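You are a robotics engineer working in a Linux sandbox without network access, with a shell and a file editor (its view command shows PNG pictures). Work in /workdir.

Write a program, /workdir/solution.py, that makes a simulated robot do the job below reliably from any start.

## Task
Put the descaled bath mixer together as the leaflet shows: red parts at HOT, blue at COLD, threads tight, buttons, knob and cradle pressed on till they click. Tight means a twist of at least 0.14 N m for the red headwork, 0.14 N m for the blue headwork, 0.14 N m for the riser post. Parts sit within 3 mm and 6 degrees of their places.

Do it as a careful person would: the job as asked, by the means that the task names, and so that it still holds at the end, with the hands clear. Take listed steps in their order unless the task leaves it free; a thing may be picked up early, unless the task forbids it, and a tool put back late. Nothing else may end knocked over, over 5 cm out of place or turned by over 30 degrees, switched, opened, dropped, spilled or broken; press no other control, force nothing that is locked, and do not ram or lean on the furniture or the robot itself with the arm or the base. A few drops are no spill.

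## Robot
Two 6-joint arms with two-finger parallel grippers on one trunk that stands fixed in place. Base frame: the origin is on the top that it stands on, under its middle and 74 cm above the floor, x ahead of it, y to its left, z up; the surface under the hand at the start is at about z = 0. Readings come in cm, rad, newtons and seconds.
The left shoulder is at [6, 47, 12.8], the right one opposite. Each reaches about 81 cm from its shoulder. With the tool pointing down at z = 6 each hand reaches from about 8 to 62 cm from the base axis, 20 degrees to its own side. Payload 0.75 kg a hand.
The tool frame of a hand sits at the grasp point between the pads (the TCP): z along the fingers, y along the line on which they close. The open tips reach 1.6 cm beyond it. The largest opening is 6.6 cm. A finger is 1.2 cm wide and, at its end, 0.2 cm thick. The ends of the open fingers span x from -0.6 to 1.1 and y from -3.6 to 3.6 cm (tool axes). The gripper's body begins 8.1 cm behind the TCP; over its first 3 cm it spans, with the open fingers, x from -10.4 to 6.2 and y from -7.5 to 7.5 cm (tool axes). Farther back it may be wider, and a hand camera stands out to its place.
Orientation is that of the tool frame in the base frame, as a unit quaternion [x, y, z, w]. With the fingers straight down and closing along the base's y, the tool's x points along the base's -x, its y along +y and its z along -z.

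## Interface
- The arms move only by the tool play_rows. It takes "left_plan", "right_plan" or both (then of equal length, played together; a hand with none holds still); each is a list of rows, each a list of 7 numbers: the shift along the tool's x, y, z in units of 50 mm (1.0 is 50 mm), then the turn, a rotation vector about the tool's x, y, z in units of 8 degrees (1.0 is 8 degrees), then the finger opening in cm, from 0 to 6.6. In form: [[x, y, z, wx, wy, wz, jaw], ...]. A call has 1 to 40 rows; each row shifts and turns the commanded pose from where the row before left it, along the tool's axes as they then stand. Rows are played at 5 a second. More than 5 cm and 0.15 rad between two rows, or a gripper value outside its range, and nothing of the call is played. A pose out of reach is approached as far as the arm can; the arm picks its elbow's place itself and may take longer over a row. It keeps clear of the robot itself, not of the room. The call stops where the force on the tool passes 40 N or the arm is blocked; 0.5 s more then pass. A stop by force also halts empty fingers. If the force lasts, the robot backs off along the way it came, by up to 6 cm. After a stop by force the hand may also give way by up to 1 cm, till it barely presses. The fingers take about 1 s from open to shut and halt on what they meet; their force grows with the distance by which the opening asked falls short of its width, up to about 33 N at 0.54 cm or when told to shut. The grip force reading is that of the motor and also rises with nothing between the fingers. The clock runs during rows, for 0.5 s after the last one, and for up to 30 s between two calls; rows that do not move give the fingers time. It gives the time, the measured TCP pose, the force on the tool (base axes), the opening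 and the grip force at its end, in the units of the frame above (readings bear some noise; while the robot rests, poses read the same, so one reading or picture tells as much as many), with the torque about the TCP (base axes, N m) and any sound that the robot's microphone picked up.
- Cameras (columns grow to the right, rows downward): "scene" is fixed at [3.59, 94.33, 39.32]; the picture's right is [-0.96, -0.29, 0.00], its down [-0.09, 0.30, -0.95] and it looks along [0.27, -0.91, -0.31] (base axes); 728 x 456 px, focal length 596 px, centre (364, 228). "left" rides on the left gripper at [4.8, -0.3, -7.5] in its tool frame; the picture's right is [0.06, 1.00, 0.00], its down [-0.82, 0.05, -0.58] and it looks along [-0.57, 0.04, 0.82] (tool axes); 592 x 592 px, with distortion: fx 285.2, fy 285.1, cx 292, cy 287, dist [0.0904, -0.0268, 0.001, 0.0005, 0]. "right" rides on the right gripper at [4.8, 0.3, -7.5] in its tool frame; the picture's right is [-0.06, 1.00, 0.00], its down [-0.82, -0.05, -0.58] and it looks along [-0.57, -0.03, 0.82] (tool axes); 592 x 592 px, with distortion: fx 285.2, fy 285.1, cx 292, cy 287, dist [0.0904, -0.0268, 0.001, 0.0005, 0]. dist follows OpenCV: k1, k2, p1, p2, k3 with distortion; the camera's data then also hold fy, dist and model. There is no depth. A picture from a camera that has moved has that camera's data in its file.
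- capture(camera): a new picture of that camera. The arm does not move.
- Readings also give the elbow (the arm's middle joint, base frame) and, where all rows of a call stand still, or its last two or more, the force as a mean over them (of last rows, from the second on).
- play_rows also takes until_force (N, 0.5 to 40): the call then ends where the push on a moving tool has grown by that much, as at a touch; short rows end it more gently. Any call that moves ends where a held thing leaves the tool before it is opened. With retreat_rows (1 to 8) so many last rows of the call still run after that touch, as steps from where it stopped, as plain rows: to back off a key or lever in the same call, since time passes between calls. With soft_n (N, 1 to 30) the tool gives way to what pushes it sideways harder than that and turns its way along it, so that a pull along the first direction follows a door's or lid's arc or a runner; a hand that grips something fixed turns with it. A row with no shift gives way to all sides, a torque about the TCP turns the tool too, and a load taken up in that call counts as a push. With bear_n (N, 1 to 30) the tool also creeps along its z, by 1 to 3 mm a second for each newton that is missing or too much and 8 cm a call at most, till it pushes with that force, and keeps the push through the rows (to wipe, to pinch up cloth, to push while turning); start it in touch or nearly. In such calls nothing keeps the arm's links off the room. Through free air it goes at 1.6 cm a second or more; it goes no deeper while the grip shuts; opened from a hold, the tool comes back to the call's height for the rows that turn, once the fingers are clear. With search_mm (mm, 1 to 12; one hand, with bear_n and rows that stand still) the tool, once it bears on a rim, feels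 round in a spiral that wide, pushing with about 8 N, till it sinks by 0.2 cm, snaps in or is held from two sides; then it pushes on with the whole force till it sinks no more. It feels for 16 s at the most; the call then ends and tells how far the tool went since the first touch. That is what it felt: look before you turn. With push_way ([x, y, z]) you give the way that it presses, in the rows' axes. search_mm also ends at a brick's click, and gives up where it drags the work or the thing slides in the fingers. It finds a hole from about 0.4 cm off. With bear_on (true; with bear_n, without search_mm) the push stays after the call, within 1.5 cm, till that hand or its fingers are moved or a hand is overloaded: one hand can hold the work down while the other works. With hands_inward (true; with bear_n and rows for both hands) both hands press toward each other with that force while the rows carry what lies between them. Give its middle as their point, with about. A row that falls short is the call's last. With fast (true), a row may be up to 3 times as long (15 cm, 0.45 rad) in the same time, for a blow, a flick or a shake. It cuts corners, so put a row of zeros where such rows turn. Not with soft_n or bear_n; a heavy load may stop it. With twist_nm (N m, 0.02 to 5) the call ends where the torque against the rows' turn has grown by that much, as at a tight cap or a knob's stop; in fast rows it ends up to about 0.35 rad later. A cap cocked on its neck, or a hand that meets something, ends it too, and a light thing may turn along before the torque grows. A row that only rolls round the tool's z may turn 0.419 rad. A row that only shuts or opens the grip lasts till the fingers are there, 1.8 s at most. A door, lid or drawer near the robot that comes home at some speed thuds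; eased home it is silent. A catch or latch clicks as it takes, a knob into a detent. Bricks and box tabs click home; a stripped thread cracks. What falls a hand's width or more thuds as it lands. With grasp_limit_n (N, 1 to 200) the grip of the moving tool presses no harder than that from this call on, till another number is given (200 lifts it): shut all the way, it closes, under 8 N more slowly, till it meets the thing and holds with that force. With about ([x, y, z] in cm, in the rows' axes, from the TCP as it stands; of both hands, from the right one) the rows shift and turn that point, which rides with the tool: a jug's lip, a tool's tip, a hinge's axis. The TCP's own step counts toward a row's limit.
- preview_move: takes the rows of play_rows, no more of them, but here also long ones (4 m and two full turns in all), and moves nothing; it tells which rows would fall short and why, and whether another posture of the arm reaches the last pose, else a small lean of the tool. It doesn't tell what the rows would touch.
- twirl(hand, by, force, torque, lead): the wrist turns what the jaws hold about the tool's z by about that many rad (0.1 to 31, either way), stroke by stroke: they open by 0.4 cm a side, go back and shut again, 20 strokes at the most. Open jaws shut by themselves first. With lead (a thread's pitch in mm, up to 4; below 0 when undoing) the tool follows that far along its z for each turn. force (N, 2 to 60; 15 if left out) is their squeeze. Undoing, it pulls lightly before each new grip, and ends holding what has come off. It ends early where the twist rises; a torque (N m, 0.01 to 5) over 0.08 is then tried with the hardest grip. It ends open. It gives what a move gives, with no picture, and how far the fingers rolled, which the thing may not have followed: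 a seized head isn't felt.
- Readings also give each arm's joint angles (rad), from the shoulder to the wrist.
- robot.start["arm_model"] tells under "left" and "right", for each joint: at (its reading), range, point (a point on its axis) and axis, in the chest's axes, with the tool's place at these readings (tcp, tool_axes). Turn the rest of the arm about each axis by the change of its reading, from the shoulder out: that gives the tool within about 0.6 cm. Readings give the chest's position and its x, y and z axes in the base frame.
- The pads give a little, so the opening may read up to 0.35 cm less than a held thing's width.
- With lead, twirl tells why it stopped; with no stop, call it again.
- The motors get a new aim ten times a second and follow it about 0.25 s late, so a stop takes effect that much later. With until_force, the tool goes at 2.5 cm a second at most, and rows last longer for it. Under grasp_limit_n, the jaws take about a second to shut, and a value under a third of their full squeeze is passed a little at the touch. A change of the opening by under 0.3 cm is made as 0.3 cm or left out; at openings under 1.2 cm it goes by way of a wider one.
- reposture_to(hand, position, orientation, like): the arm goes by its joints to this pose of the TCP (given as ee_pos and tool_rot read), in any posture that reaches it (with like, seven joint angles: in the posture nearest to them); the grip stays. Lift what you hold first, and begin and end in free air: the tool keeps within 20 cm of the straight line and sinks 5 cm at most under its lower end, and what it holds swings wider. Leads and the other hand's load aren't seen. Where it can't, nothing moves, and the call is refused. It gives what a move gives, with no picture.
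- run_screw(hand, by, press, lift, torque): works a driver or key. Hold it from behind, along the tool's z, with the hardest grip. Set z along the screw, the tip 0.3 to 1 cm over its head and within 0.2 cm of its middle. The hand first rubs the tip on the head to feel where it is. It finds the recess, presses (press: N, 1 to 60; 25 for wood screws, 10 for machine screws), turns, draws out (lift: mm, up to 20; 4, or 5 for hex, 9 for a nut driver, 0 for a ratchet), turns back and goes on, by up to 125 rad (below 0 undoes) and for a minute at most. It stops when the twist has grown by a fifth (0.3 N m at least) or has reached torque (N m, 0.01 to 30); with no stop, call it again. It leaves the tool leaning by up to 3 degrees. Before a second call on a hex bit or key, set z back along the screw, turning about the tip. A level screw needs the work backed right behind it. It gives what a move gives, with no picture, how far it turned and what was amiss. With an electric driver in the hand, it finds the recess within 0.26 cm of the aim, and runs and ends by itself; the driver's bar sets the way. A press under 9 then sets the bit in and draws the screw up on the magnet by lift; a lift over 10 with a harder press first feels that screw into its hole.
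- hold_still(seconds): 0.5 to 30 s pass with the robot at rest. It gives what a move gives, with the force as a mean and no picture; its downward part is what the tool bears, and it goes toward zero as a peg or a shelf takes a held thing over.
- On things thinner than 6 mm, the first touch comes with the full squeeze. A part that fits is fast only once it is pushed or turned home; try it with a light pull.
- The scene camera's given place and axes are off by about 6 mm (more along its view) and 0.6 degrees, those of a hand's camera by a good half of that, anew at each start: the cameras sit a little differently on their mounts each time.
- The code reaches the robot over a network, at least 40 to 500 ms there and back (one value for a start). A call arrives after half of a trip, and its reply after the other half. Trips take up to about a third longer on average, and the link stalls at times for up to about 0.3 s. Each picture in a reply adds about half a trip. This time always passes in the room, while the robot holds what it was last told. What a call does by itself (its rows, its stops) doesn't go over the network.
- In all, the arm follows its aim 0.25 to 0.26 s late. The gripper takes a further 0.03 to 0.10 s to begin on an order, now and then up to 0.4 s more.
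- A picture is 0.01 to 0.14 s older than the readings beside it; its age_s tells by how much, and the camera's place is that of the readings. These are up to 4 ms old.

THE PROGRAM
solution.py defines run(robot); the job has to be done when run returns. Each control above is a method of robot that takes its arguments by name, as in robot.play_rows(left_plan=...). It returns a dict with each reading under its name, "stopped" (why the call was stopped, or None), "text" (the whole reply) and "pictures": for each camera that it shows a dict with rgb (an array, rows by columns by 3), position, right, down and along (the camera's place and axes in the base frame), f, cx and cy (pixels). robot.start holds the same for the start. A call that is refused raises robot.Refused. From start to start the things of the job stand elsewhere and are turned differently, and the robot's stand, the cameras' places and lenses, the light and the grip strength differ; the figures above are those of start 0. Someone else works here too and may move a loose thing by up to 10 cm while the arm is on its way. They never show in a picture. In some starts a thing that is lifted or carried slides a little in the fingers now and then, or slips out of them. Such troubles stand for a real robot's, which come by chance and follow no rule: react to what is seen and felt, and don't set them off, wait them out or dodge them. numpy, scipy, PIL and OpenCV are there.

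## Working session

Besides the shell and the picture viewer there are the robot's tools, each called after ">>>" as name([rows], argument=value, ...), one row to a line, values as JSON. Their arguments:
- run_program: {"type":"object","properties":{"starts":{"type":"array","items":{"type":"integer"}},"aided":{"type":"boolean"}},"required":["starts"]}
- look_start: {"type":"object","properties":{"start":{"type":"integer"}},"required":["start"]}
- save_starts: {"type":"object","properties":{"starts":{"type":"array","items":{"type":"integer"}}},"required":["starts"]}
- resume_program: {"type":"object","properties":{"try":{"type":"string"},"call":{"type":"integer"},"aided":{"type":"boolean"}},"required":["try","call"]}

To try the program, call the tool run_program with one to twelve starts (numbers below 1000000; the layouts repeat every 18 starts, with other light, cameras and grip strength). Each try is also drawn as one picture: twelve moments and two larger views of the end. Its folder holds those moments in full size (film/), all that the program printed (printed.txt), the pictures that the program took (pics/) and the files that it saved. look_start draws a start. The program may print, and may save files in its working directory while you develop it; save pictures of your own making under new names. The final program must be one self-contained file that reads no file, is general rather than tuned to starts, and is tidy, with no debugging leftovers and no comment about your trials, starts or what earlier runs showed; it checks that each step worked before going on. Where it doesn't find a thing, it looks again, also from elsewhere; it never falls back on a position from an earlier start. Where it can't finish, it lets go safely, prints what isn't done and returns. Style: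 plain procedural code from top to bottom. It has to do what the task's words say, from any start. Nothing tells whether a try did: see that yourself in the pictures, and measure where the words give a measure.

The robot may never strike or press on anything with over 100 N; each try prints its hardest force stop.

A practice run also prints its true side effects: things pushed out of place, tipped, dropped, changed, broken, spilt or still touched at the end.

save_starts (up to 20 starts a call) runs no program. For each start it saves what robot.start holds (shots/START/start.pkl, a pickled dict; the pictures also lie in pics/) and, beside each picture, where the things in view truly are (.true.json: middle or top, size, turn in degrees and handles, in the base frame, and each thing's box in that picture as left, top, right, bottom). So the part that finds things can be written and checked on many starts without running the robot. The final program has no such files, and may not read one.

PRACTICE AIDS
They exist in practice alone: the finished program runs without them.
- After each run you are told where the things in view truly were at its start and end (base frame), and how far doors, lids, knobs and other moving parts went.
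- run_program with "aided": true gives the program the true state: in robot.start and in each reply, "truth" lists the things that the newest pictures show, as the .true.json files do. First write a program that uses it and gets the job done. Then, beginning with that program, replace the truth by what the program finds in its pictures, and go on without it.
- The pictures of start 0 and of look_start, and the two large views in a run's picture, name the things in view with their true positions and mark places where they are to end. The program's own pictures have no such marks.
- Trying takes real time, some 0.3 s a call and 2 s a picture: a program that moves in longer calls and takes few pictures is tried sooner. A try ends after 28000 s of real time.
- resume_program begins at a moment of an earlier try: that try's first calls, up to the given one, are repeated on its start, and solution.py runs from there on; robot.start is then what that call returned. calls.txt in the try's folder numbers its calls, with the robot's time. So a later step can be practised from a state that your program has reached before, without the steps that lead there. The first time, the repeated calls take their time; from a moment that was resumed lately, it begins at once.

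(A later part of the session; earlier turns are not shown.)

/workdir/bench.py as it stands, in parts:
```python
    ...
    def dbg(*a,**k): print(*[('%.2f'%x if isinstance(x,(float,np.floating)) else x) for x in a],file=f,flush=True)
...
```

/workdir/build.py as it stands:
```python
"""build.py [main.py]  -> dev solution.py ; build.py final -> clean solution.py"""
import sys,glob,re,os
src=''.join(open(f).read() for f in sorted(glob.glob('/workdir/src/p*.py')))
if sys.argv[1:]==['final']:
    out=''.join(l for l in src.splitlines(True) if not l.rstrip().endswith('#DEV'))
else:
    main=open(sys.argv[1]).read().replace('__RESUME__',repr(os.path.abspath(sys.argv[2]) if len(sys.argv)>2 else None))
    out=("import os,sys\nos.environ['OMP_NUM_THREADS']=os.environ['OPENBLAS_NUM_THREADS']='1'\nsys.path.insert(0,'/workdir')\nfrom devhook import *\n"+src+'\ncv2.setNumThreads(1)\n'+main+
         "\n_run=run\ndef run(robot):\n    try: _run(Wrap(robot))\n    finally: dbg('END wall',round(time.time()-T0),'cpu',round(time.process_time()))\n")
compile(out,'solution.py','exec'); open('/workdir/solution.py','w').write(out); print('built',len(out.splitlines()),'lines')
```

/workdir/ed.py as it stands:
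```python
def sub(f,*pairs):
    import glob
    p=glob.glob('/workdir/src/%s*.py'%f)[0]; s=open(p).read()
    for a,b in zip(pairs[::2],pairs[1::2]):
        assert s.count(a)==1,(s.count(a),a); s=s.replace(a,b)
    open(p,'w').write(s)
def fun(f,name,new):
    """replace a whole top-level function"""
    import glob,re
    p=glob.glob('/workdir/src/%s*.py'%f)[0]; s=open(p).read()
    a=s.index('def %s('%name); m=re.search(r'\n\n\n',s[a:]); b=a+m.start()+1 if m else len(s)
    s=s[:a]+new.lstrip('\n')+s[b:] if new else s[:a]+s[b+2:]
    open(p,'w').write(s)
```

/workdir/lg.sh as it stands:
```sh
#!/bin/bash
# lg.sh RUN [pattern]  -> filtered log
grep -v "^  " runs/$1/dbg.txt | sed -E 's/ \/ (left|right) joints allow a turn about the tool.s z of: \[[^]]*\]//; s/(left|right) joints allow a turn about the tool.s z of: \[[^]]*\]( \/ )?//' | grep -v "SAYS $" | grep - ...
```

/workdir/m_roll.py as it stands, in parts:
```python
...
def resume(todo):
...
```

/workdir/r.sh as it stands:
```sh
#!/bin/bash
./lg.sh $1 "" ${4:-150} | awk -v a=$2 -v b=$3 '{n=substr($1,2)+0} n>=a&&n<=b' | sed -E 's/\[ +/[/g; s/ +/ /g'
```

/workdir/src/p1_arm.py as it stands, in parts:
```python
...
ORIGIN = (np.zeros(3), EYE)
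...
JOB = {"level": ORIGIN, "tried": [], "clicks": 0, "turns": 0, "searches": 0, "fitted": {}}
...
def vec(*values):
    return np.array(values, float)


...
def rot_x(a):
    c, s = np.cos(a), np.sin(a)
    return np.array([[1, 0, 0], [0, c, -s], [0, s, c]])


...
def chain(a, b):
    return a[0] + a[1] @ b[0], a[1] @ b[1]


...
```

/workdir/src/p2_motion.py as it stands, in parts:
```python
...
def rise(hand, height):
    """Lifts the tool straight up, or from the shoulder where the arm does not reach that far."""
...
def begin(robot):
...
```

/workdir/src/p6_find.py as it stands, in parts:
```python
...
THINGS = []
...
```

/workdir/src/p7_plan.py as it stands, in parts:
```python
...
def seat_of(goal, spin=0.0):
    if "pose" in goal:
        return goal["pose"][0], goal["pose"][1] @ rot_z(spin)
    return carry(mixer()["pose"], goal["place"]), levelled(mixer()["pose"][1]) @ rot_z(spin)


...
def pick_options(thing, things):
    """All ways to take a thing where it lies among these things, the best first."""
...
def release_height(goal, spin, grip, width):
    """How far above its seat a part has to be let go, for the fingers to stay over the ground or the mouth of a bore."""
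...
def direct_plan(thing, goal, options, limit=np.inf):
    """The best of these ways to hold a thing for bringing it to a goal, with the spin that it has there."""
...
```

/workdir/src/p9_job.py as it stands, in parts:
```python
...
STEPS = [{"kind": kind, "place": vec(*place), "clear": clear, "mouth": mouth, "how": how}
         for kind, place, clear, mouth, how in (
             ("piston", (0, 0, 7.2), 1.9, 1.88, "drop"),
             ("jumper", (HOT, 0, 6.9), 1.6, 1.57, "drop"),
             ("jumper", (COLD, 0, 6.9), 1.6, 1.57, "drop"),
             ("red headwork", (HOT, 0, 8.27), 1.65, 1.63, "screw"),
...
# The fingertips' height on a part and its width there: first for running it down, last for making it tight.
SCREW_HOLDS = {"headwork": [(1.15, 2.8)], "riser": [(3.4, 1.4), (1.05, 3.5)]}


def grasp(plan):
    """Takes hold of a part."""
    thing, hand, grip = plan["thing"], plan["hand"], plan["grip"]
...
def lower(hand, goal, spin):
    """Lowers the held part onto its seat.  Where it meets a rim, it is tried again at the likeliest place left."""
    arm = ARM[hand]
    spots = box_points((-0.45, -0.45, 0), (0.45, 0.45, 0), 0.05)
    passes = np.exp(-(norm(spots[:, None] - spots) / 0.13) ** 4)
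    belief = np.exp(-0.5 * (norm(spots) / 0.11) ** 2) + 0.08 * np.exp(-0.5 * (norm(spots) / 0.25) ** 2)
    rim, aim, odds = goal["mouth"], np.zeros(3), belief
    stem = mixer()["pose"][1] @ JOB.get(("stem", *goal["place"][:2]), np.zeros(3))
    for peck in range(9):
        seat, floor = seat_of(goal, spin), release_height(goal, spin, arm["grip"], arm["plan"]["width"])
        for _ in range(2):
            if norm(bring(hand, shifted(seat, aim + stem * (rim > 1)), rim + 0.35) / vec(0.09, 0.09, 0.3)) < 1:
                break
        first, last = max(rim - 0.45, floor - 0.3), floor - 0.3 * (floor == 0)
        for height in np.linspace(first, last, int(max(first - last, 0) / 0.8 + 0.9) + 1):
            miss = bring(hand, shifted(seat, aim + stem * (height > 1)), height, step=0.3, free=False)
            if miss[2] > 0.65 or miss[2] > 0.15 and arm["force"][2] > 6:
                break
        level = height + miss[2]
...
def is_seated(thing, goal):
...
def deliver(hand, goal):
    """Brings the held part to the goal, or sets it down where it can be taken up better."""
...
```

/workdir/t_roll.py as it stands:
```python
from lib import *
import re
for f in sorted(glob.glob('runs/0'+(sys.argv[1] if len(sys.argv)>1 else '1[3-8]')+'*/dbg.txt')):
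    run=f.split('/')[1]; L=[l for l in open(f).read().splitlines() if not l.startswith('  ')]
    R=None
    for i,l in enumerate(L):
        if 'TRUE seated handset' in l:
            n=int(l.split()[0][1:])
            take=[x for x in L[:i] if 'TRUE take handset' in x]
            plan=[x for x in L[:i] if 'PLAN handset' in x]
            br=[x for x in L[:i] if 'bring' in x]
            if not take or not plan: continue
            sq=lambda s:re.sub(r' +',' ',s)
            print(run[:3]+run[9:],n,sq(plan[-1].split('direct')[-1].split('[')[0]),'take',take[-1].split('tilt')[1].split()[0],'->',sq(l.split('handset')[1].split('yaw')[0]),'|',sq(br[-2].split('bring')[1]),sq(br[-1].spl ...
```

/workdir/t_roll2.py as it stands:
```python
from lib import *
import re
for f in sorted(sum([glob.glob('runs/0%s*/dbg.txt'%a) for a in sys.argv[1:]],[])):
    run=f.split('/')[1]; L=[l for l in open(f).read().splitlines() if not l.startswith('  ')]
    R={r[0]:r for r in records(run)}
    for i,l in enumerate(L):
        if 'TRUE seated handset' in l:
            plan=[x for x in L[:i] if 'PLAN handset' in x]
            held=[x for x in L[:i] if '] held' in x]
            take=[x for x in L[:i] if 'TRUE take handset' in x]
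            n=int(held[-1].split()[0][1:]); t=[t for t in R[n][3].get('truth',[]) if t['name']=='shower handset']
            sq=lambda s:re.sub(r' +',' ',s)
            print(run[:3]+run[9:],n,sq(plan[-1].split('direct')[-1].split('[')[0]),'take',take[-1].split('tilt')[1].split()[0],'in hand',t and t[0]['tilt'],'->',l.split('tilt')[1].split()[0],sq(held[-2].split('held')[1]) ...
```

```bash
cd /workdir; python3 - <<'EOF'
from ed import *
sub('p9','''SCREW_HOLDS = {"headwork": [(1.15, 2.8)], "riser": [(3.4, 1.4), (1.05, 3.5)]}
''','''SCREW_HOLDS = {"headwork": [(1.15, 2.8)], "riser": [(3.4, 1.4), (1.05, 3.5)]}

# The handset is let go leaning on one side of the forks, so that it cannot roll in them.
LEANS = {"handset": (vec(0, 0.2, 0), rot_x(-0.035))}
''','''        seat, floor = seat_of(goal, spin), release_height(goal, spin, arm["grip"], arm["plan"]["width"])
        for _ in range(2):''','''        seat = chain(seat_of(goal, spin), LEANS.get(goal["kind"], ORIGIN))
        floor = release_height(goal, spin, arm["grip"], arm["plan"]["width"])
        for _ in range(2):''')
EOF
cp m_dev.py m_roll.py; cat >> m_roll.py <<'EOF'
def run(robot):
    begin(robot); todo=list(STEPS); resume(todo); goal=todo[0]
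    thing=[t for t in THINGS if t['kind']=='handset'][0]
    for k in range(16):
        try:
            if k%4==0: JOB['tried']=[]
            plan=dict(direct_plan(thing,goal,pick_options(thing,THINGS)),thing=thing); hand=plan['hand']
            dbg('PLAN handset direct',hand,plan['key'],'[')
            grasp(plan); rise(hand,7); deliver(hand,goal); is_seated(thing,goal)
        except Setback as s: dbg('SETBACK',s); break
EOF
python3 build.py m_roll.py runs/022_start222/state0579.pkl
```

```text
built 2473 lines
```

>>> resume_program(try="022_start222", call=579, aided=true)

```text
start 222: the program ran to its end; ended at 2781 s after 451 calls; force stops 0; side effects: none; picture: runs/024_start222/film.png
truly, at the start (base frame, cm): bath mixer body middle [24.8, 1.1, 4.6], turned -165.0 degrees; washer jumper middle [22.4, 39.4, 0.6], turned 8.0 degrees; bell shroud middle [31.3, 28.8, 2.4], turned -156.0 degrees; washer jumper middle [25.4, 31.5, 2.3], turned 158.0 degrees; bell shroud middle [18.2, 28.6, 2.1], turned 39.0 degrees; diverter piston middle [38.3, 25.9, 2.4], turned -162.0 degrees; cross handle middle [24.1, -24.5, 1.8], turned 0.0 degrees; cross handle middle [21.4, -34.0, 1.8], turned 100.0 degrees; shower handset middle [37.6, -32.9, 3.4], turned -90.0 degrees; red headwork middle [37.4, 31.7, 4.2], turned -90.0 degrees; red index button middle [23.1, 22.2, 1.5], turned 134.0 degrees; blue headwork middle [38.2, 18.9, 2.1], turned 53.0 degrees; blue index button middle [17.9, 16.8, 1.0], turned 88.0 degrees; diverter knob middle [28.1, 19.0, 1.9], turned -90.0 degrees; riser post middle [30.0, -26.4, 6.2], turned -90.0 degrees; handset cradle middle [30.1, -37.9, 3.1], turned -90.0 degrees
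truly, at the end (base frame, cm): bath mixer body middle [24.8, 1.3, 4.6], turned -164.0 degrees; bell shroud middle [34.1, 1.5, 10.1], turned -130.0 degrees; bell shroud middle [16.8, -3.4, 10.1], turned 67.0 degrees; cross handle middle [16.8, -3.3, 12.6], turned -74.0 degrees; cross handle middle [34.1, 1.5, 12.6], turned -164.0 degrees; shower handset middle [26.8, -0.5, 19.8], turned -165.0 degrees; red index button middle [34.1, 1.5, 14.3], turned -175.0 degrees; blue index button middle [16.8, -3.3, 14.3], turned 108.0 degrees; diverter knob middle [23.9, 4.5, 9.3], turned -112.0 degrees; riser post middle [25.4, -0.9, 13.6], turned -69.0 degrees; handset cradle middle [25.4, -0.9, 20.0], turned -165.0 degrees; bath mixer leaflet middle [52.4, -1.8, 13.3], turned -90.0 degrees; valve parts board middle [29.9, 26.3, 1.0], turned -90.0 degrees; orange towel middle [55.3, 40.6, 2.5], its own corners [[55.6, 48.6, 0.5], [45.5, 38.7, 1.5], [64.3, 35.5, 0.3], [51.9, 46.6, 5.4]], 24% lying open; shower parts board middle [29.9, -32.4, 2.2], turned -90.0 degrees
```

```bash
cd /workdir; python3 t_roll2.py 24 | cut -c1-70;  ./lg.sh 024_start222 "seat\?|SETB" 170
```

```text
024222 12  right (0, 0, 70)  take 8 in hand 1 -> 2  [ 0.92 -0.12 -0.66
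024222 40  right (0, 0, -70)  take 2 in hand 0 -> 3  [-0.27 -0.04 -1.0
024222 68  left (0, 0, -100)  take 3 in hand 1 -> 2  [ 0.58 -0.02 -0.8
024222 96  left (0, 0, 100)  take 2 in hand 1 -> 3  [-0.67 0.09 -0.71 
024222 125  right (0, 0, 70)  take 3 in hand 0 -> 3  [-1.96 0.01 -1.22
024222 154  right (0, 0, -70)  take 3 in hand 1 -> 3  [ 0.22 -0.02 -1.
024222 181  left (0, 0, -100)  take 3 in hand 0 -> 3  [ 0.49 0.09 -2.0
024222 211  left (0, 0, 100)  take 3 in hand 1 -> 3  [0.06 0.12 0.18 1
024222 240  right (0, 0, 70)  take 3 in hand 0 -> 2  [-1.11 0.01 0.17 
024222 268  right (0, 0, -70)  take 2 in hand 0 -> 3  [ 0.08 0.04 -1.3
024222 295  left (0, 0, -100)  take 3 in hand 1 -> 4  [ 0.77 -0. -2.27
024222 323  left (0, 0, 100)  take 4 in hand 1 -> 2  [-0.71 0.07 0.42 
024222 351  right (0, 0, 70)  take 2 in hand 0 -> 5  [-1.77 -0.07 -0.7
024222 381  right (0, 0, -80)  take 5 in hand 0 -> 2  [ 0.11 -0.03 -0.
024222 408  left (0, 0, 100)  take 2 in hand 1 -> 3  [-0.67 0.03 -1.33
024222 434  left (0, 0, -110)  take 3 in hand 2 -> 5  [-0.04 -0.01 -1.
[29 1395s] seat? [ 0.16  0.07 -0.02] [ 1.74 -0.14]
[57 1495s] seat? [-0.06  0.08 -0.02] [ 2.12 -0.18]
[85 1580s] seat? [-0.09  0.05  0.  ] [ 1.49 -0.22]
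[113 1663s] seat? [-0.04  0.07 -0.02] [ 2.1  -0.18]
[143 1761s] seat? [ 0.19  0.07 -0.02] [ 2.67 -0.24]
[171 1859s] seat? [ 0.04  0.06 -0.01] [ 2.44 -0.16]
[199 1956s] seat? [0.04 0.07 0.06] [2.98 0.02]
[227 2046s] seat? [-0.04  0.06 -0.02] [2.95 0.01]
[257 2144s] seat? [ 0.15  0.03 -0.02] [ 1.8  -0.48]
[285 2243s] seat? [ 0.01  0.06 -0.03] [2.48 0.12]
[312 2325s] seat? [ 0.07  0.04 -0.  ] [ 3.23 -0.04]
[339 2406s] seat? [ 0.03  0.07 -0.03] [1.91 0.01]
[369 2503s] seat? [-0.02  0.03 -0.02] [ 4.62 -0.59]
[398 2603s] seat? [ 0.03  0.05 -0.01] [ 1.79 -0.2 ]
[424 2688s] seat? [ 0.04  0.06 -0.01] [3.11 0.15]
[451 2780s] seat? [0.03 0.06 0.07] [5.09 0.07]
```

```bash
cd /workdir; python3 - <<'EOF'
from ed import *
sub('p9','rot_x(-0.035))}','rot_x(-0.025))}')
EOF
ls runs/022_start218/state03[2-6]*; ./r.sh 022_start218 325 360 170; python3 build.py m_dev.py runs/022_start218/state0341.pkl
```

```text
runs/022_start218/state0320.pkl
runs/022_start218/state0334.pkl
runs/022_start218/state0340.pkl
runs/022_start218/state0341.pkl
runs/022_start218/state0350.pkl
runs/022_start218/state0355.pkl
runs/022_start218/state0360.pkl
runs/022_start218/state0366.pkl
[325 652s] bring 3.25 [0. -0.66 -1.81] [0.5 0.7 1.3]
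[326 653s] bring 2.45 [-0.84 1.12 1.48] [1.2 1.3 1.6]
[327 655s] bring 1.76 [-0.79 0.99 0.16] [1.2 1.9 1.3]
[328 656s] bring 1.07 [-0.72 1.18 0.53] [0.5 1.2 1.1]
[329 658s] bring 0.39 [-0.74 0.98 0.61] [0.8 2.3 1.3]
[330 659s] bring -0.30 [-0.25 1.55 3.78] [-0.1 -0.1 15.2]
[334 664s] TRUE seated handle [-9.06 -0.04 11.6 ] tilt 0 yaw 90 mixer [27.8, -1.2, 4.6] 117
[334 664s] mixer [0.03 -0.11 -0.44 -0.12 -0.13 0.06] 0.662
[334 664s] part handle [-0.31 0.93 1.2 -0.52 0.96 0.65] [0.66 1. 1. ]
[334 664s] seat? [0.1 -0.01 0.12] [1.1 0.57]
[334 664s] DONE 8 None
[334 664s] PLAN handle 1.57 handle direct right (0, 0.35, -10) [28.57 -25.88 1.8 ]
[336 669s] part handle [0.65 0.37 0.1 0.45 -0.44 0.57] [0.64 1. 1. ]
[336 669s] TRUE take handle [-22.19 8.33 0.8 ] tilt 0 yaw 45 mixer [27.8, -1.2, 4.6] 117
[338 672s] at part [0.52 0.57 -0.19] [1.4 0.8 2.4]
[339 673s] opening 2.21
[341 678s] stopped stopped in row 8 (right hand): the held thing left the tool; the commanded pose is now the measured one
[341 678s] SETBACK stopped in row 8 (right hand): the held thing left the tool; the commanded pose is now the measured one
[350 693s] AGAIN handle 4 [0.81 0.32 -4.17] [0.29 0.68 4. ]
[350 693s] FOUND handle [34.99 -15.93 1.53] 178 0.688
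[350 693s] PLAN handle 33.3 handle relay right (3, 0, -70) [34.99 -15.93 1.53]
[353 717s] part handle [0.86 0.61 0.03 0.24 3.24 -0.06] [0.66 1. 1. ]
[353 717s] TRUE take handle [-16.19 -1.91 0. ] tilt 0 yaw 35 mixer [27.8, -1.2, 4.6] 117
[355 721s] at part [8.19 5.92 18.72] [-0.7 -0.6 21.3]
[355 721s] SETBACK something is in the fingers' way
[356 722s] PLAN handle 35.5 handle relay right (3, 0.35, -70) [35.01 -15.87 1.53]
[358 734s] part handle [-0.48 -0.1 0.01 -0.14 -3.05 0.45] [0.66 1. 1. ]
[358 734s] TRUE take handle [-16.19 -1.91 0. ] tilt 0 yaw 35 mixer [27.8, -1.2, 4.6] 117
[360 738s] at part [6.06 4.66 12.85] [-0.9 -0.7 18.2]
[360 738s] SETBACK something is in the fingers' way
built 2463 lines
```

>>> resume_program(try="022_start218", call=341, aided=true)

```text
start 218: the program ran to its end; ended at 1559 s after 401 calls; force stops 0; side effects: none; picture: runs/025_start218/film.png
truly, at the start (base frame, cm): bath mixer body middle [27.8, -1.1, 4.6], turned 117.0 degrees; washer jumper middle [10.0, 22.6, 0.6], turned -71.0 degrees; bell shroud middle [20.6, 33.4, 2.4], turned -147.0 degrees; washer jumper middle [16.1, 25.6, 2.3], turned -76.0 degrees; bell shroud middle [23.4, 23.9, 2.4], turned 115.0 degrees; diverter piston middle [28.5, 35.2, 2.4], turned 140.0 degrees; cross handle middle [28.4, -25.8, 1.8], turned 162.0 degrees; cross handle middle [30.9, -39.4, 1.8], turned 155.0 degrees; shower handset middle [45.9, -29.8, 3.4], turned -76.0 degrees; red headwork middle [33.3, 33.6, 1.3], turned 40.0 degrees; red index button middle [13.7, 19.5, 1.1], turned -45.0 degrees; blue headwork middle [31.7, 25.5, 4.2], turned -76.0 degrees; blue index button middle [16.2, 14.4, 1.5], turned 90.0 degrees; diverter knob middle [24.1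, 17.6, 1.9], turned -76.0 degrees; riser post middle [37.0, -25.3, 6.2], turned -76.0 degrees; handset cradle middle [39.9, -36.4, 3.1], turned -76.0 degrees
truly, at the end (base frame, cm): bath mixer body middle [27.8, -1.2, 4.6], turned 117.0 degrees; bell shroud middle [21.6, 5.7, 10.1], turned -165.0 degrees; bell shroud middle [29.9, -10.4, 10.1], turned -173.0 degrees; cross handle middle [21.7, 5.7, 12.6], turned -63.0 degrees; cross handle middle [29.9, -10.3, 12.6], turned -153.0 degrees; shower handset middle [26.4, -3.6, 19.8], turned 117.0 degrees; red index button middle [29.8, -10.3, 14.3], turned 51.0 degrees; blue index button middle [21.7, 5.7, 14.3], turned -137.0 degrees; diverter knob middle [30.7, 0.3, 9.3], turned -75.0 degrees; riser post middle [25.8, -2.3, 13.6], turned -45.0 degrees; handset cradle middle [25.8, -2.3, 20.0], turned 117.0 degrees; valve parts board middle [23.9, 25.2, 1.0], turned -75.0 degrees; orange towel middle [45.0, 45.3, 2.5], its own corners [[43.3, 53.2, 0.5], [36.0, 41.0, 1.5], [55.0, 42.7, 0.3], [40.2, 50.3, 5.4]], 24% lying open; shower parts board middle [38.3, -31.2, 2.2], turned -76.0 degrees
```

```bash
cd /workdir; ./lg.sh 025_start218 "seat\?|SETB|PLAN|FOUND|AGAIN|DONE|TRUE seated" 170
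```

```text
[0 678s] REPLAN 0.342 True
[1 681s] SETBACK the part slipped out
[11 705s] AGAIN handle 4 [-0.41  0.02 -3.34] [0.24 0.69 4.  ]
[48 796s] FOUND handle [ 35.04 -15.91   1.12] 0.13 0.641
[48 796s] PLAN handle 8.41 handle relay right (0, 0.35, 20) [ 35.04 -15.91   1.  ]
[70 854s] AGAIN handle 4 [-0.04 -0.11  0.13] [0.65 1.   4.  ]
[70 854s] FOUND handle [13.98 -8.07  1.09] 0.0661 0.65
[70 854s] PLAN handle 0.711 handle direct left (0, 0, 0) [13.98 -8.07  1.  ]
[92 898s] TRUE seated handle [ 8.92  0.   11.6 ] tilt 0 yaw -180 mixer [27.8, -1.2, 4.6] 117
[92 898s] seat? [ 0.   -0.03  0.04] [ 0.91 -0.4 ]
[92 898s] DONE 9 None
[92 898s] PLAN knob 0.0872 knob direct left (0, 0, 0) [24.37 17.48  1.9 ]
[117 935s] TRUE seated knob [-0.03 -5.65  8.2 ] tilt 0 yaw 168 mixer [27.8, -1.2, 4.6] 117
[117 935s] seat? [0.   0.   0.03] [0.37 0.  ]
[117 935s] DONE 10 None
[117 935s] PLAN red button 0.576 red button direct left (1, 0, -30) [14.12 19.35  1.12]
[143 977s] TRUE seated red button [-9.06 -0.04 13.8 ] tilt 0 yaw -67 mixer [27.8, -1.2, 4.6] 117
[143 977s] seat? [-0.03 -0.06  0.12] [ 2.2 -0. ]
[146 988s] TRUE seated red button [-9.06 -0.04 13.8 ] tilt 0 yaw -67 mixer [27.8, -1.2, 4.6] 117
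[155 1000s] TRUE seated red button [-9.02  0.05 13.6 ] tilt 0 yaw -66 mixer [27.8, -1.2, 4.6] 117
[155 1000s] seat? [-0.02  0.04 -0.07] [ 1.37 -0.  ]
[155 1000s] DONE 11 None
[156 1000s] TRUE seated handle [-9.06 -0.04 11.6 ] tilt 0 yaw 90 mixer [27.8, -1.2, 4.6] 117
[156 1000s] seat? [ 0.05 -0.02  0.03] [ 1.44 -0.58]
[156 1000s] DONE 12 None
[156 1000s] PLAN blue button 0.127 blue button direct left (1, 0, 0) [16.56 14.3   1.5 ]
[180 1047s] TRUE seated blue button [ 9.01 -0.04 13.6 ] tilt 0 yaw 106 mixer [27.8, -1.2, 4.6] 117
[180 1047s] seat? [-0.09 -0.02 -0.03] [6.84 0.  ]
[180 1047s] DONE 13 None
[181 1047s] TRUE seated handle [ 8.92  0.   11.6 ] tilt 0 yaw -180 mixer [27.8, -1.2, 4.6] 117
[181 1047s] seat? [-0.03  0.02  0.07] [ 1.37 -1.73]
[181 1047s] DONE 14 None
[181 1047s] PLAN riser 0.216 riser direct right (1, 0, 0) [ 37.23 -25.39   6.15]
[200 1085s] TRUE seated riser [-0.07 -0.02  8.75] tilt 0 yaw -147 mixer [27.8, -1.2, 4.6] 117
[200 1085s] seat? [-0.03  0.02 -0.01] [0.26 0.  ]
[202 1091s] TRUE seated riser [-0.07 -0.02  8.75] tilt 0 yaw -147 mixer [27.8, -1.2, 4.6] 117
[255 1183s] TRUE seated riser [-0.07 -0.02  8.25] tilt 0 yaw -162 mixer [27.8, -1.2, 4.6] 117
[255 1183s] DONE 15 None
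[255 1183s] PLAN cradle 0.189 cradle direct right (0, 0, 0) [ 40.16 -36.54   3.03]
[277 1220s] TRUE seated cradle [-0.03  0.07 17.8 ] tilt 0 yaw 0 mixer [27.8, -1.2, 4.6] 117
[277 1220s] seat? [-0.    0.01  0.09] [ 0.67 -0.51]
[279 1223s] TRUE seated cradle [-0.03  0.07 17.8 ] tilt 0 yaw 0 mixer [27.8, -1.2, 4.6] 117
[288 1236s] TRUE seated cradle [-0.07 -0.02 17.7 ] tilt 0 yaw 0 mixer [27.8, -1.2, 4.6] 117
[288 1236s] seat? [0.03 0.06 0.05] [1.06 0.47]
[288 1236s] DONE 16 None
[288 1236s] PLAN handset 0.435 handset direct right (0, 0, -90) [ 45.62 -29.89   3.25]
[307 1271s] TRUE seated handset [ 0.42  0.08 20.86] tilt 3 yaw 0 mixer [27.8, -1.2, 4.6] 117
[315 1287s] AGAIN handset 4 [-0.08  0.06 -0.04] [0.69 1.   4.  ]
[315 1287s] FOUND handset [27.02 -3.53 19.74] 3.46 0.694
[315 1287s] seat? [ 0.2   0.12 -0.01] [ 3.46 -0.14]
[315 1287s] PLAN handset 0.595 handset direct right (0, 0, 100) [27.02 -3.53 19.74]
[335 1350s] TRUE seated handset [ 0.37 -0.01 20.86] tilt 8 yaw 0 mixer [27.8, -1.2, 4.6] 117
[343 1363s] AGAIN handset 4 [-0.05  0.07 -0.  ] [0.7 1.  4. ]
[343 1363s] FOUND handset [27.19 -3.55 19.69] 8.16 0.705
[343 1363s] seat? [ 0.06  0.11 -0.01] [ 8.16 -0.2 ]
[343 1363s] PLAN handset 0.971 handset direct left (0, 0, 60) [27.19 -3.55 19.69]
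[364 1429s] TRUE seated handset [ 0.1   0.13 20.86] tilt 9 yaw 0 mixer [27.8, -1.2, 4.6] 117
[373 1450s] AGAIN handset 4 [ 0.01  0.13 -0.11] [0.71 1.   4.  ]
[373 1450s] FOUND handset [27.11 -3.89 19.64] 8.5 0.705
[373 1450s] seat? [-0.2  -0.09 -0.02] [ 8.5  -0.12]
[373 1450s] PLAN handset 3.52 handset direct right (0, 0, -100) [27.11 -3.89 19.64]
[392 1506s] TRUE seated handset [ 0.28  0.04 20.86] tilt 4 yaw 0 mixer [27.8, -1.2, 4.6] 117
[400 1522s] AGAIN handset 4 [-0.08  0.05 -0.06] [0.71 1.   4.  ]
[400 1522s] FOUND handset [27.12 -3.66 19.73] 4.12 0.71
[400 1522s] seat? [-0.01  0.09 -0.01] [ 4.12 -0.01]
[400 1522s] DONE 17 None
```

```bash
cd /workdir; ls -ld --time-style=full-iso runs/02[345]_*/dbg.txt runs/02[345]_*/calls.txt m_roll.py t_roll2.py t_roll.py; grep END runs/02[345]_*/dbg.txt; python3 t_roll2.py 25; ./r.sh 025_start218 293 400 150 | grep -v "mixer \[.*\] 0\.[0-9]*$"
```

```text
-rw-r--r-- 1 agent agent   3564 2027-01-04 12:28:55.312335738 +0000 m_roll.py
-rw-r--r-- 1 agent agent  23085 1970-01-01 00:00:00.000000000 +0000 runs/023_start222/calls.txt
-rw-r--r-- 1 agent agent 999137 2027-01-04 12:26:06.898869119 +0000 runs/023_start222/dbg.txt
-rw-r--r-- 1 agent agent  22649 1970-01-01 00:00:00.000000000 +0000 runs/024_start222/calls.txt
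-rw-r--r-- 1 agent agent 896972 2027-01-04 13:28:07.984141275 +0000 runs/024_start222/dbg.txt
-rw-r--r-- 1 agent agent  16063 1970-01-01 00:00:00.000000000 +0000 runs/025_start218/calls.txt
-rw-r--r-- 1 agent agent 271540 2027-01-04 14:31:55.316812124 +0000 runs/025_start218/dbg.txt
-rw-r--r-- 1 agent agent    834 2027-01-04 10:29:31.221601884 +0000 t_roll.py
-rw-r--r-- 1 agent agent    866 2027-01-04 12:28:44.453697961 +0000 t_roll2.py
runs/023_start222/dbg.txt:[475 2834s] END wall 6915 cpu 670
runs/024_start222/dbg.txt:[451 2780s] END wall 3513 cpu 620
runs/025_start218/dbg.txt:[401 1559s] END wall 3659 cpu 216
025218 298  right (0, 0, -90)  take 6 in hand 1 -> 3  [ 0.6 -0.08 -2.49 -1.23 0.35 0.08] [ 0.57 0.55 100.36] [22]
025218 327  right (0, 0, 100)  take 3 in hand 0 -> 8  [ 0.33 0.03 -0.14 0.09 -0.22 0.22] [ 0.72 0.72 83.94] [0]
025218 355  left (0, 0, 60)  take 8 in hand 2 -> 9  [ 0.01 -0.02 -0.32 -0.61 -0.58 0.46] [ 0.65 0.65 53.86] [0]
025218 383  right (0, 0, -100)  take 9 in hand 2 -> 4  [-0.19 0.03 -0.38 0.91 -0.24 -0.38] [ 0.34 0.34 98.47] [0]
[293 1247s] opening 2.11
[296 1257s] held [0.6 -0.08 -2.49 -1.23 0.35 0.08] [0.57 0.55 100.36] [22]
[297 1259s] bring 3.40 [-0.15 -0.8 1.84] [4. 7.8 1.2]
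[298 1259s] held [0.01 0.02 0.18 0.02 -0.03 -0.1 ] [0.66 0.66 99.66] [0]
[299 1262s] bring 1.45 [1.44 -0.91 0.44] [2.8 7.3 -0.6]
[300 1263s] bring 1.45 [-0.24 -0.85 -1.75] [-1.9 -6. -6.6]
[301 1264s] bring 0.65 [0.58 2.35 2.26] [2.3 7.1 0.6]
[302 1266s] bring 0.18 [0.54 2.43 1.17] [3.1 7.1 0.5]
[303 1267s] bring -0.30 [0.6 1.67 5.2 ] [2.9 7. 2.5]
[307 1271s] TRUE seated handset [0.42 0.08 20.86] tilt 3 yaw 0 mixer [27.8, -1.2, 4.6] 117
[307 1271s] part handset [-1.6 0.86 0.41 1.48 -3.14 0.04] [0.68 1. 1. ]
[315 1287s] AGAIN handset 4 [-0.08 0.06 -0.04] [0.69 1. 4. ]
[315 1287s] FOUND handset [27.02 -3.53 19.74] 3.46 0.694
[315 1287s] seat? [0.2 0.12 -0.01] [3.46 -0.14]
[315 1287s] PLAN handset 0.595 handset direct right (0, 0, 100) [27.02 -3.53 19.74]
[317 1325s] part handset [0.54 -0.69 0.06 -0.14 0.18 0.05] [0.71 1. 1. ]
[317 1325s] TRUE take handset [0.42 0.08 20.86] tilt 3 yaw 0 mixer [27.8, -1.2, 4.6] 117
[321 1331s] at part [0.56 0.86 2.42] [4. 6.6 2.6]
[322 1332s] opening 2.11
[325 1336s] held [0.33 0.03 -0.14 0.09 -0.22 0.22] [0.72 0.72 83.94] [0]
[326 1338s] bring 3.40 [0.3 0.2 1.59] [0.9 0.9 0.6]
[327 1338s] held [0.34 0. -0.24 -0.09 0.02 -0.05] [0.72 0.72 84.42] [0]
[328 1340s] bring 1.45 [-0.22 -0.24 -1.55] [3.3 6.1 0.7]
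[329 1342s] bring 0.65 [0.73 -0.42 1.66] [4.6 6.8 1.6]
[330 1343s] bring 0.18 [0.93 0.71 -0.63] [0.9 -1. 4.7]
[331 1344s] bring -0.30 [0.93 0.77 4.06] [0. -0.4 9.9]
[335 1350s] TRUE seated handset [0.37 -0.01 20.86] tilt 8 yaw 0 mixer [27.8, -1.2, 4.6] 117
[335 1350s] part handset [-0.59 0.07 0.26 3.31 -6.98 0.09] [0.7 1. 1. ]
[343 1363s] AGAIN handset 4 [-0.05 0.07 -0. ] [0.7 1. 4. ]
[343 1363s] FOUND handset [27.19 -3.55 19.69] 8.16 0.705
[343 1363s] seat? [0.06 0.11 -0.01] [8.16 -0.2 ]
[343 1363s] PLAN handset 0.971 handset direct left (0, 0, 60) [27.19 -3.55 19.69]
[346 1405s] part handset [0.41 -0.14 0.23 0.76 -0.93 -0.01] [0.65 1. 1. ]
[346 1405s] TRUE take handset [0.37 -0.01 20.86] tilt 8 yaw 0 mixer [27.8, -1.2, 4.6] 117
[349 1409s] at part [0.21 -1.46 -1.31] [2.8 -5.3 2.1]
[350 1411s] opening 2.11
[353 1415s] held [0.01 -0.02 -0.32 -0.61 -0.58 0.46] [0.65 0.65 53.86] [0]
[354 1417s] bring 3.40 [1.85 1.11 1.7 ] [3.3 -6.2 0.4]
[355 1417s] held [0.05 -0.02 -0.13 -0.04 0.1 0.08] [0.65 0.65 53.84] [0]
[356 1420s] bring 1.45 [-0.5 -0.8 -0.51] [1.3 -1.1 -0.9]
[357 1420s] bring 1.45 [-0.93 0.17 -2.9 ] [-2.1 6.1 -4.8]
[358 1422s] bring 0.65 [0.72 -1.23 2.6 ] [3. -5.3 0.9]
[359 1423s] bring 0.18 [1.3 -0.85 3.23] [3.3 -5.8 0.5]
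[360 1425s] bring -0.30 [1.32 -0.96 3.77] [3.1 -5.2 0.5]
[364 1429s] TRUE seated handset [0.1 0.13 20.86] tilt 9 yaw 0 mixer [27.8, -1.2, 4.6] 117
[364 1429s] part handset [1.95 -1.68 1.26 -0.58 3.79 0.07] [0.64 1. 1. ]
[373 1450s] AGAIN handset 4 [0.01 0.13 -0.11] [0.71 1. 4. ]
[373 1450s] FOUND handset [27.11 -3.89 19.64] 8.5 0.705
[373 1450s] seat? [-0.2 -0.09 -0.02] [8.5 -0.12]
[373 1450s] PLAN handset 3.52 handset direct right (0, 0, -100) [27.11 -3.89 19.64]
[375 1482s] part handset [-0.23 -0.56 0.53 -1.14 1.22 -0.05] [0.69 1. 1. ]
[375 1482s] TRUE take handset [0.1 0.13 20.86] tilt 9 yaw 0 mixer [27.8, -1.2, 4.6] 117
[377 1486s] at part [-0.79 -1.12 0.01] [4. 6.8 2.6]
[378 1487s] opening 2.11
[381 1491s] held [-0.19 0.03 -0.38 0.91 -0.24 -0.38] [0.34 0.34 98.47] [0]
[382 1494s] bring 3.40 [-0.5 -0.77 -0.36] [3.2 6.5 1. ]
[383 1494s] held [0.01 0.01 -0.12 -0.2 0.04 0.02] [0.31 0.31 98.51] [0]
[384 1496s] bring 1.45 [0.47 1.14 -0.12] [3.2 6.1 0.9]
[385 1498s] bring 1.45 [-0.23 0.14 -0.62] [3.1 7.1 0.3]
[386 1499s] bring 0.65 [1.29 -0.46 2.78] [3.9 7.3 1.3]
[387 1500s] bring 0.18 [1.57 0.07 1.31] [1.1 1.7 1.2]
[388 1502s] bring -0.30 [1.67 0.17 4.32] [1.5 2.3 12.6]
[392 1506s] TRUE seated handset [0.28 0.04 20.86] tilt 4 yaw 0 mixer [27.8, -1.2, 4.6] 117
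[392 1506s] part handset [-0.52 -0.57 0.44 1.74 -3.83 -0.06] [0.68 1. 1. ]
[400 1522s] AGAIN handset 4 [-0.08 0.05 -0.06] [0.71 1. 4. ]
[400 1522s] FOUND handset [27.12 -3.66 19.73] 4.12 0.71
[400 1522s] seat? [-0.01 0.09 -0.01] [4.12 -0.01]
[400 1522s] DONE 17 None
```

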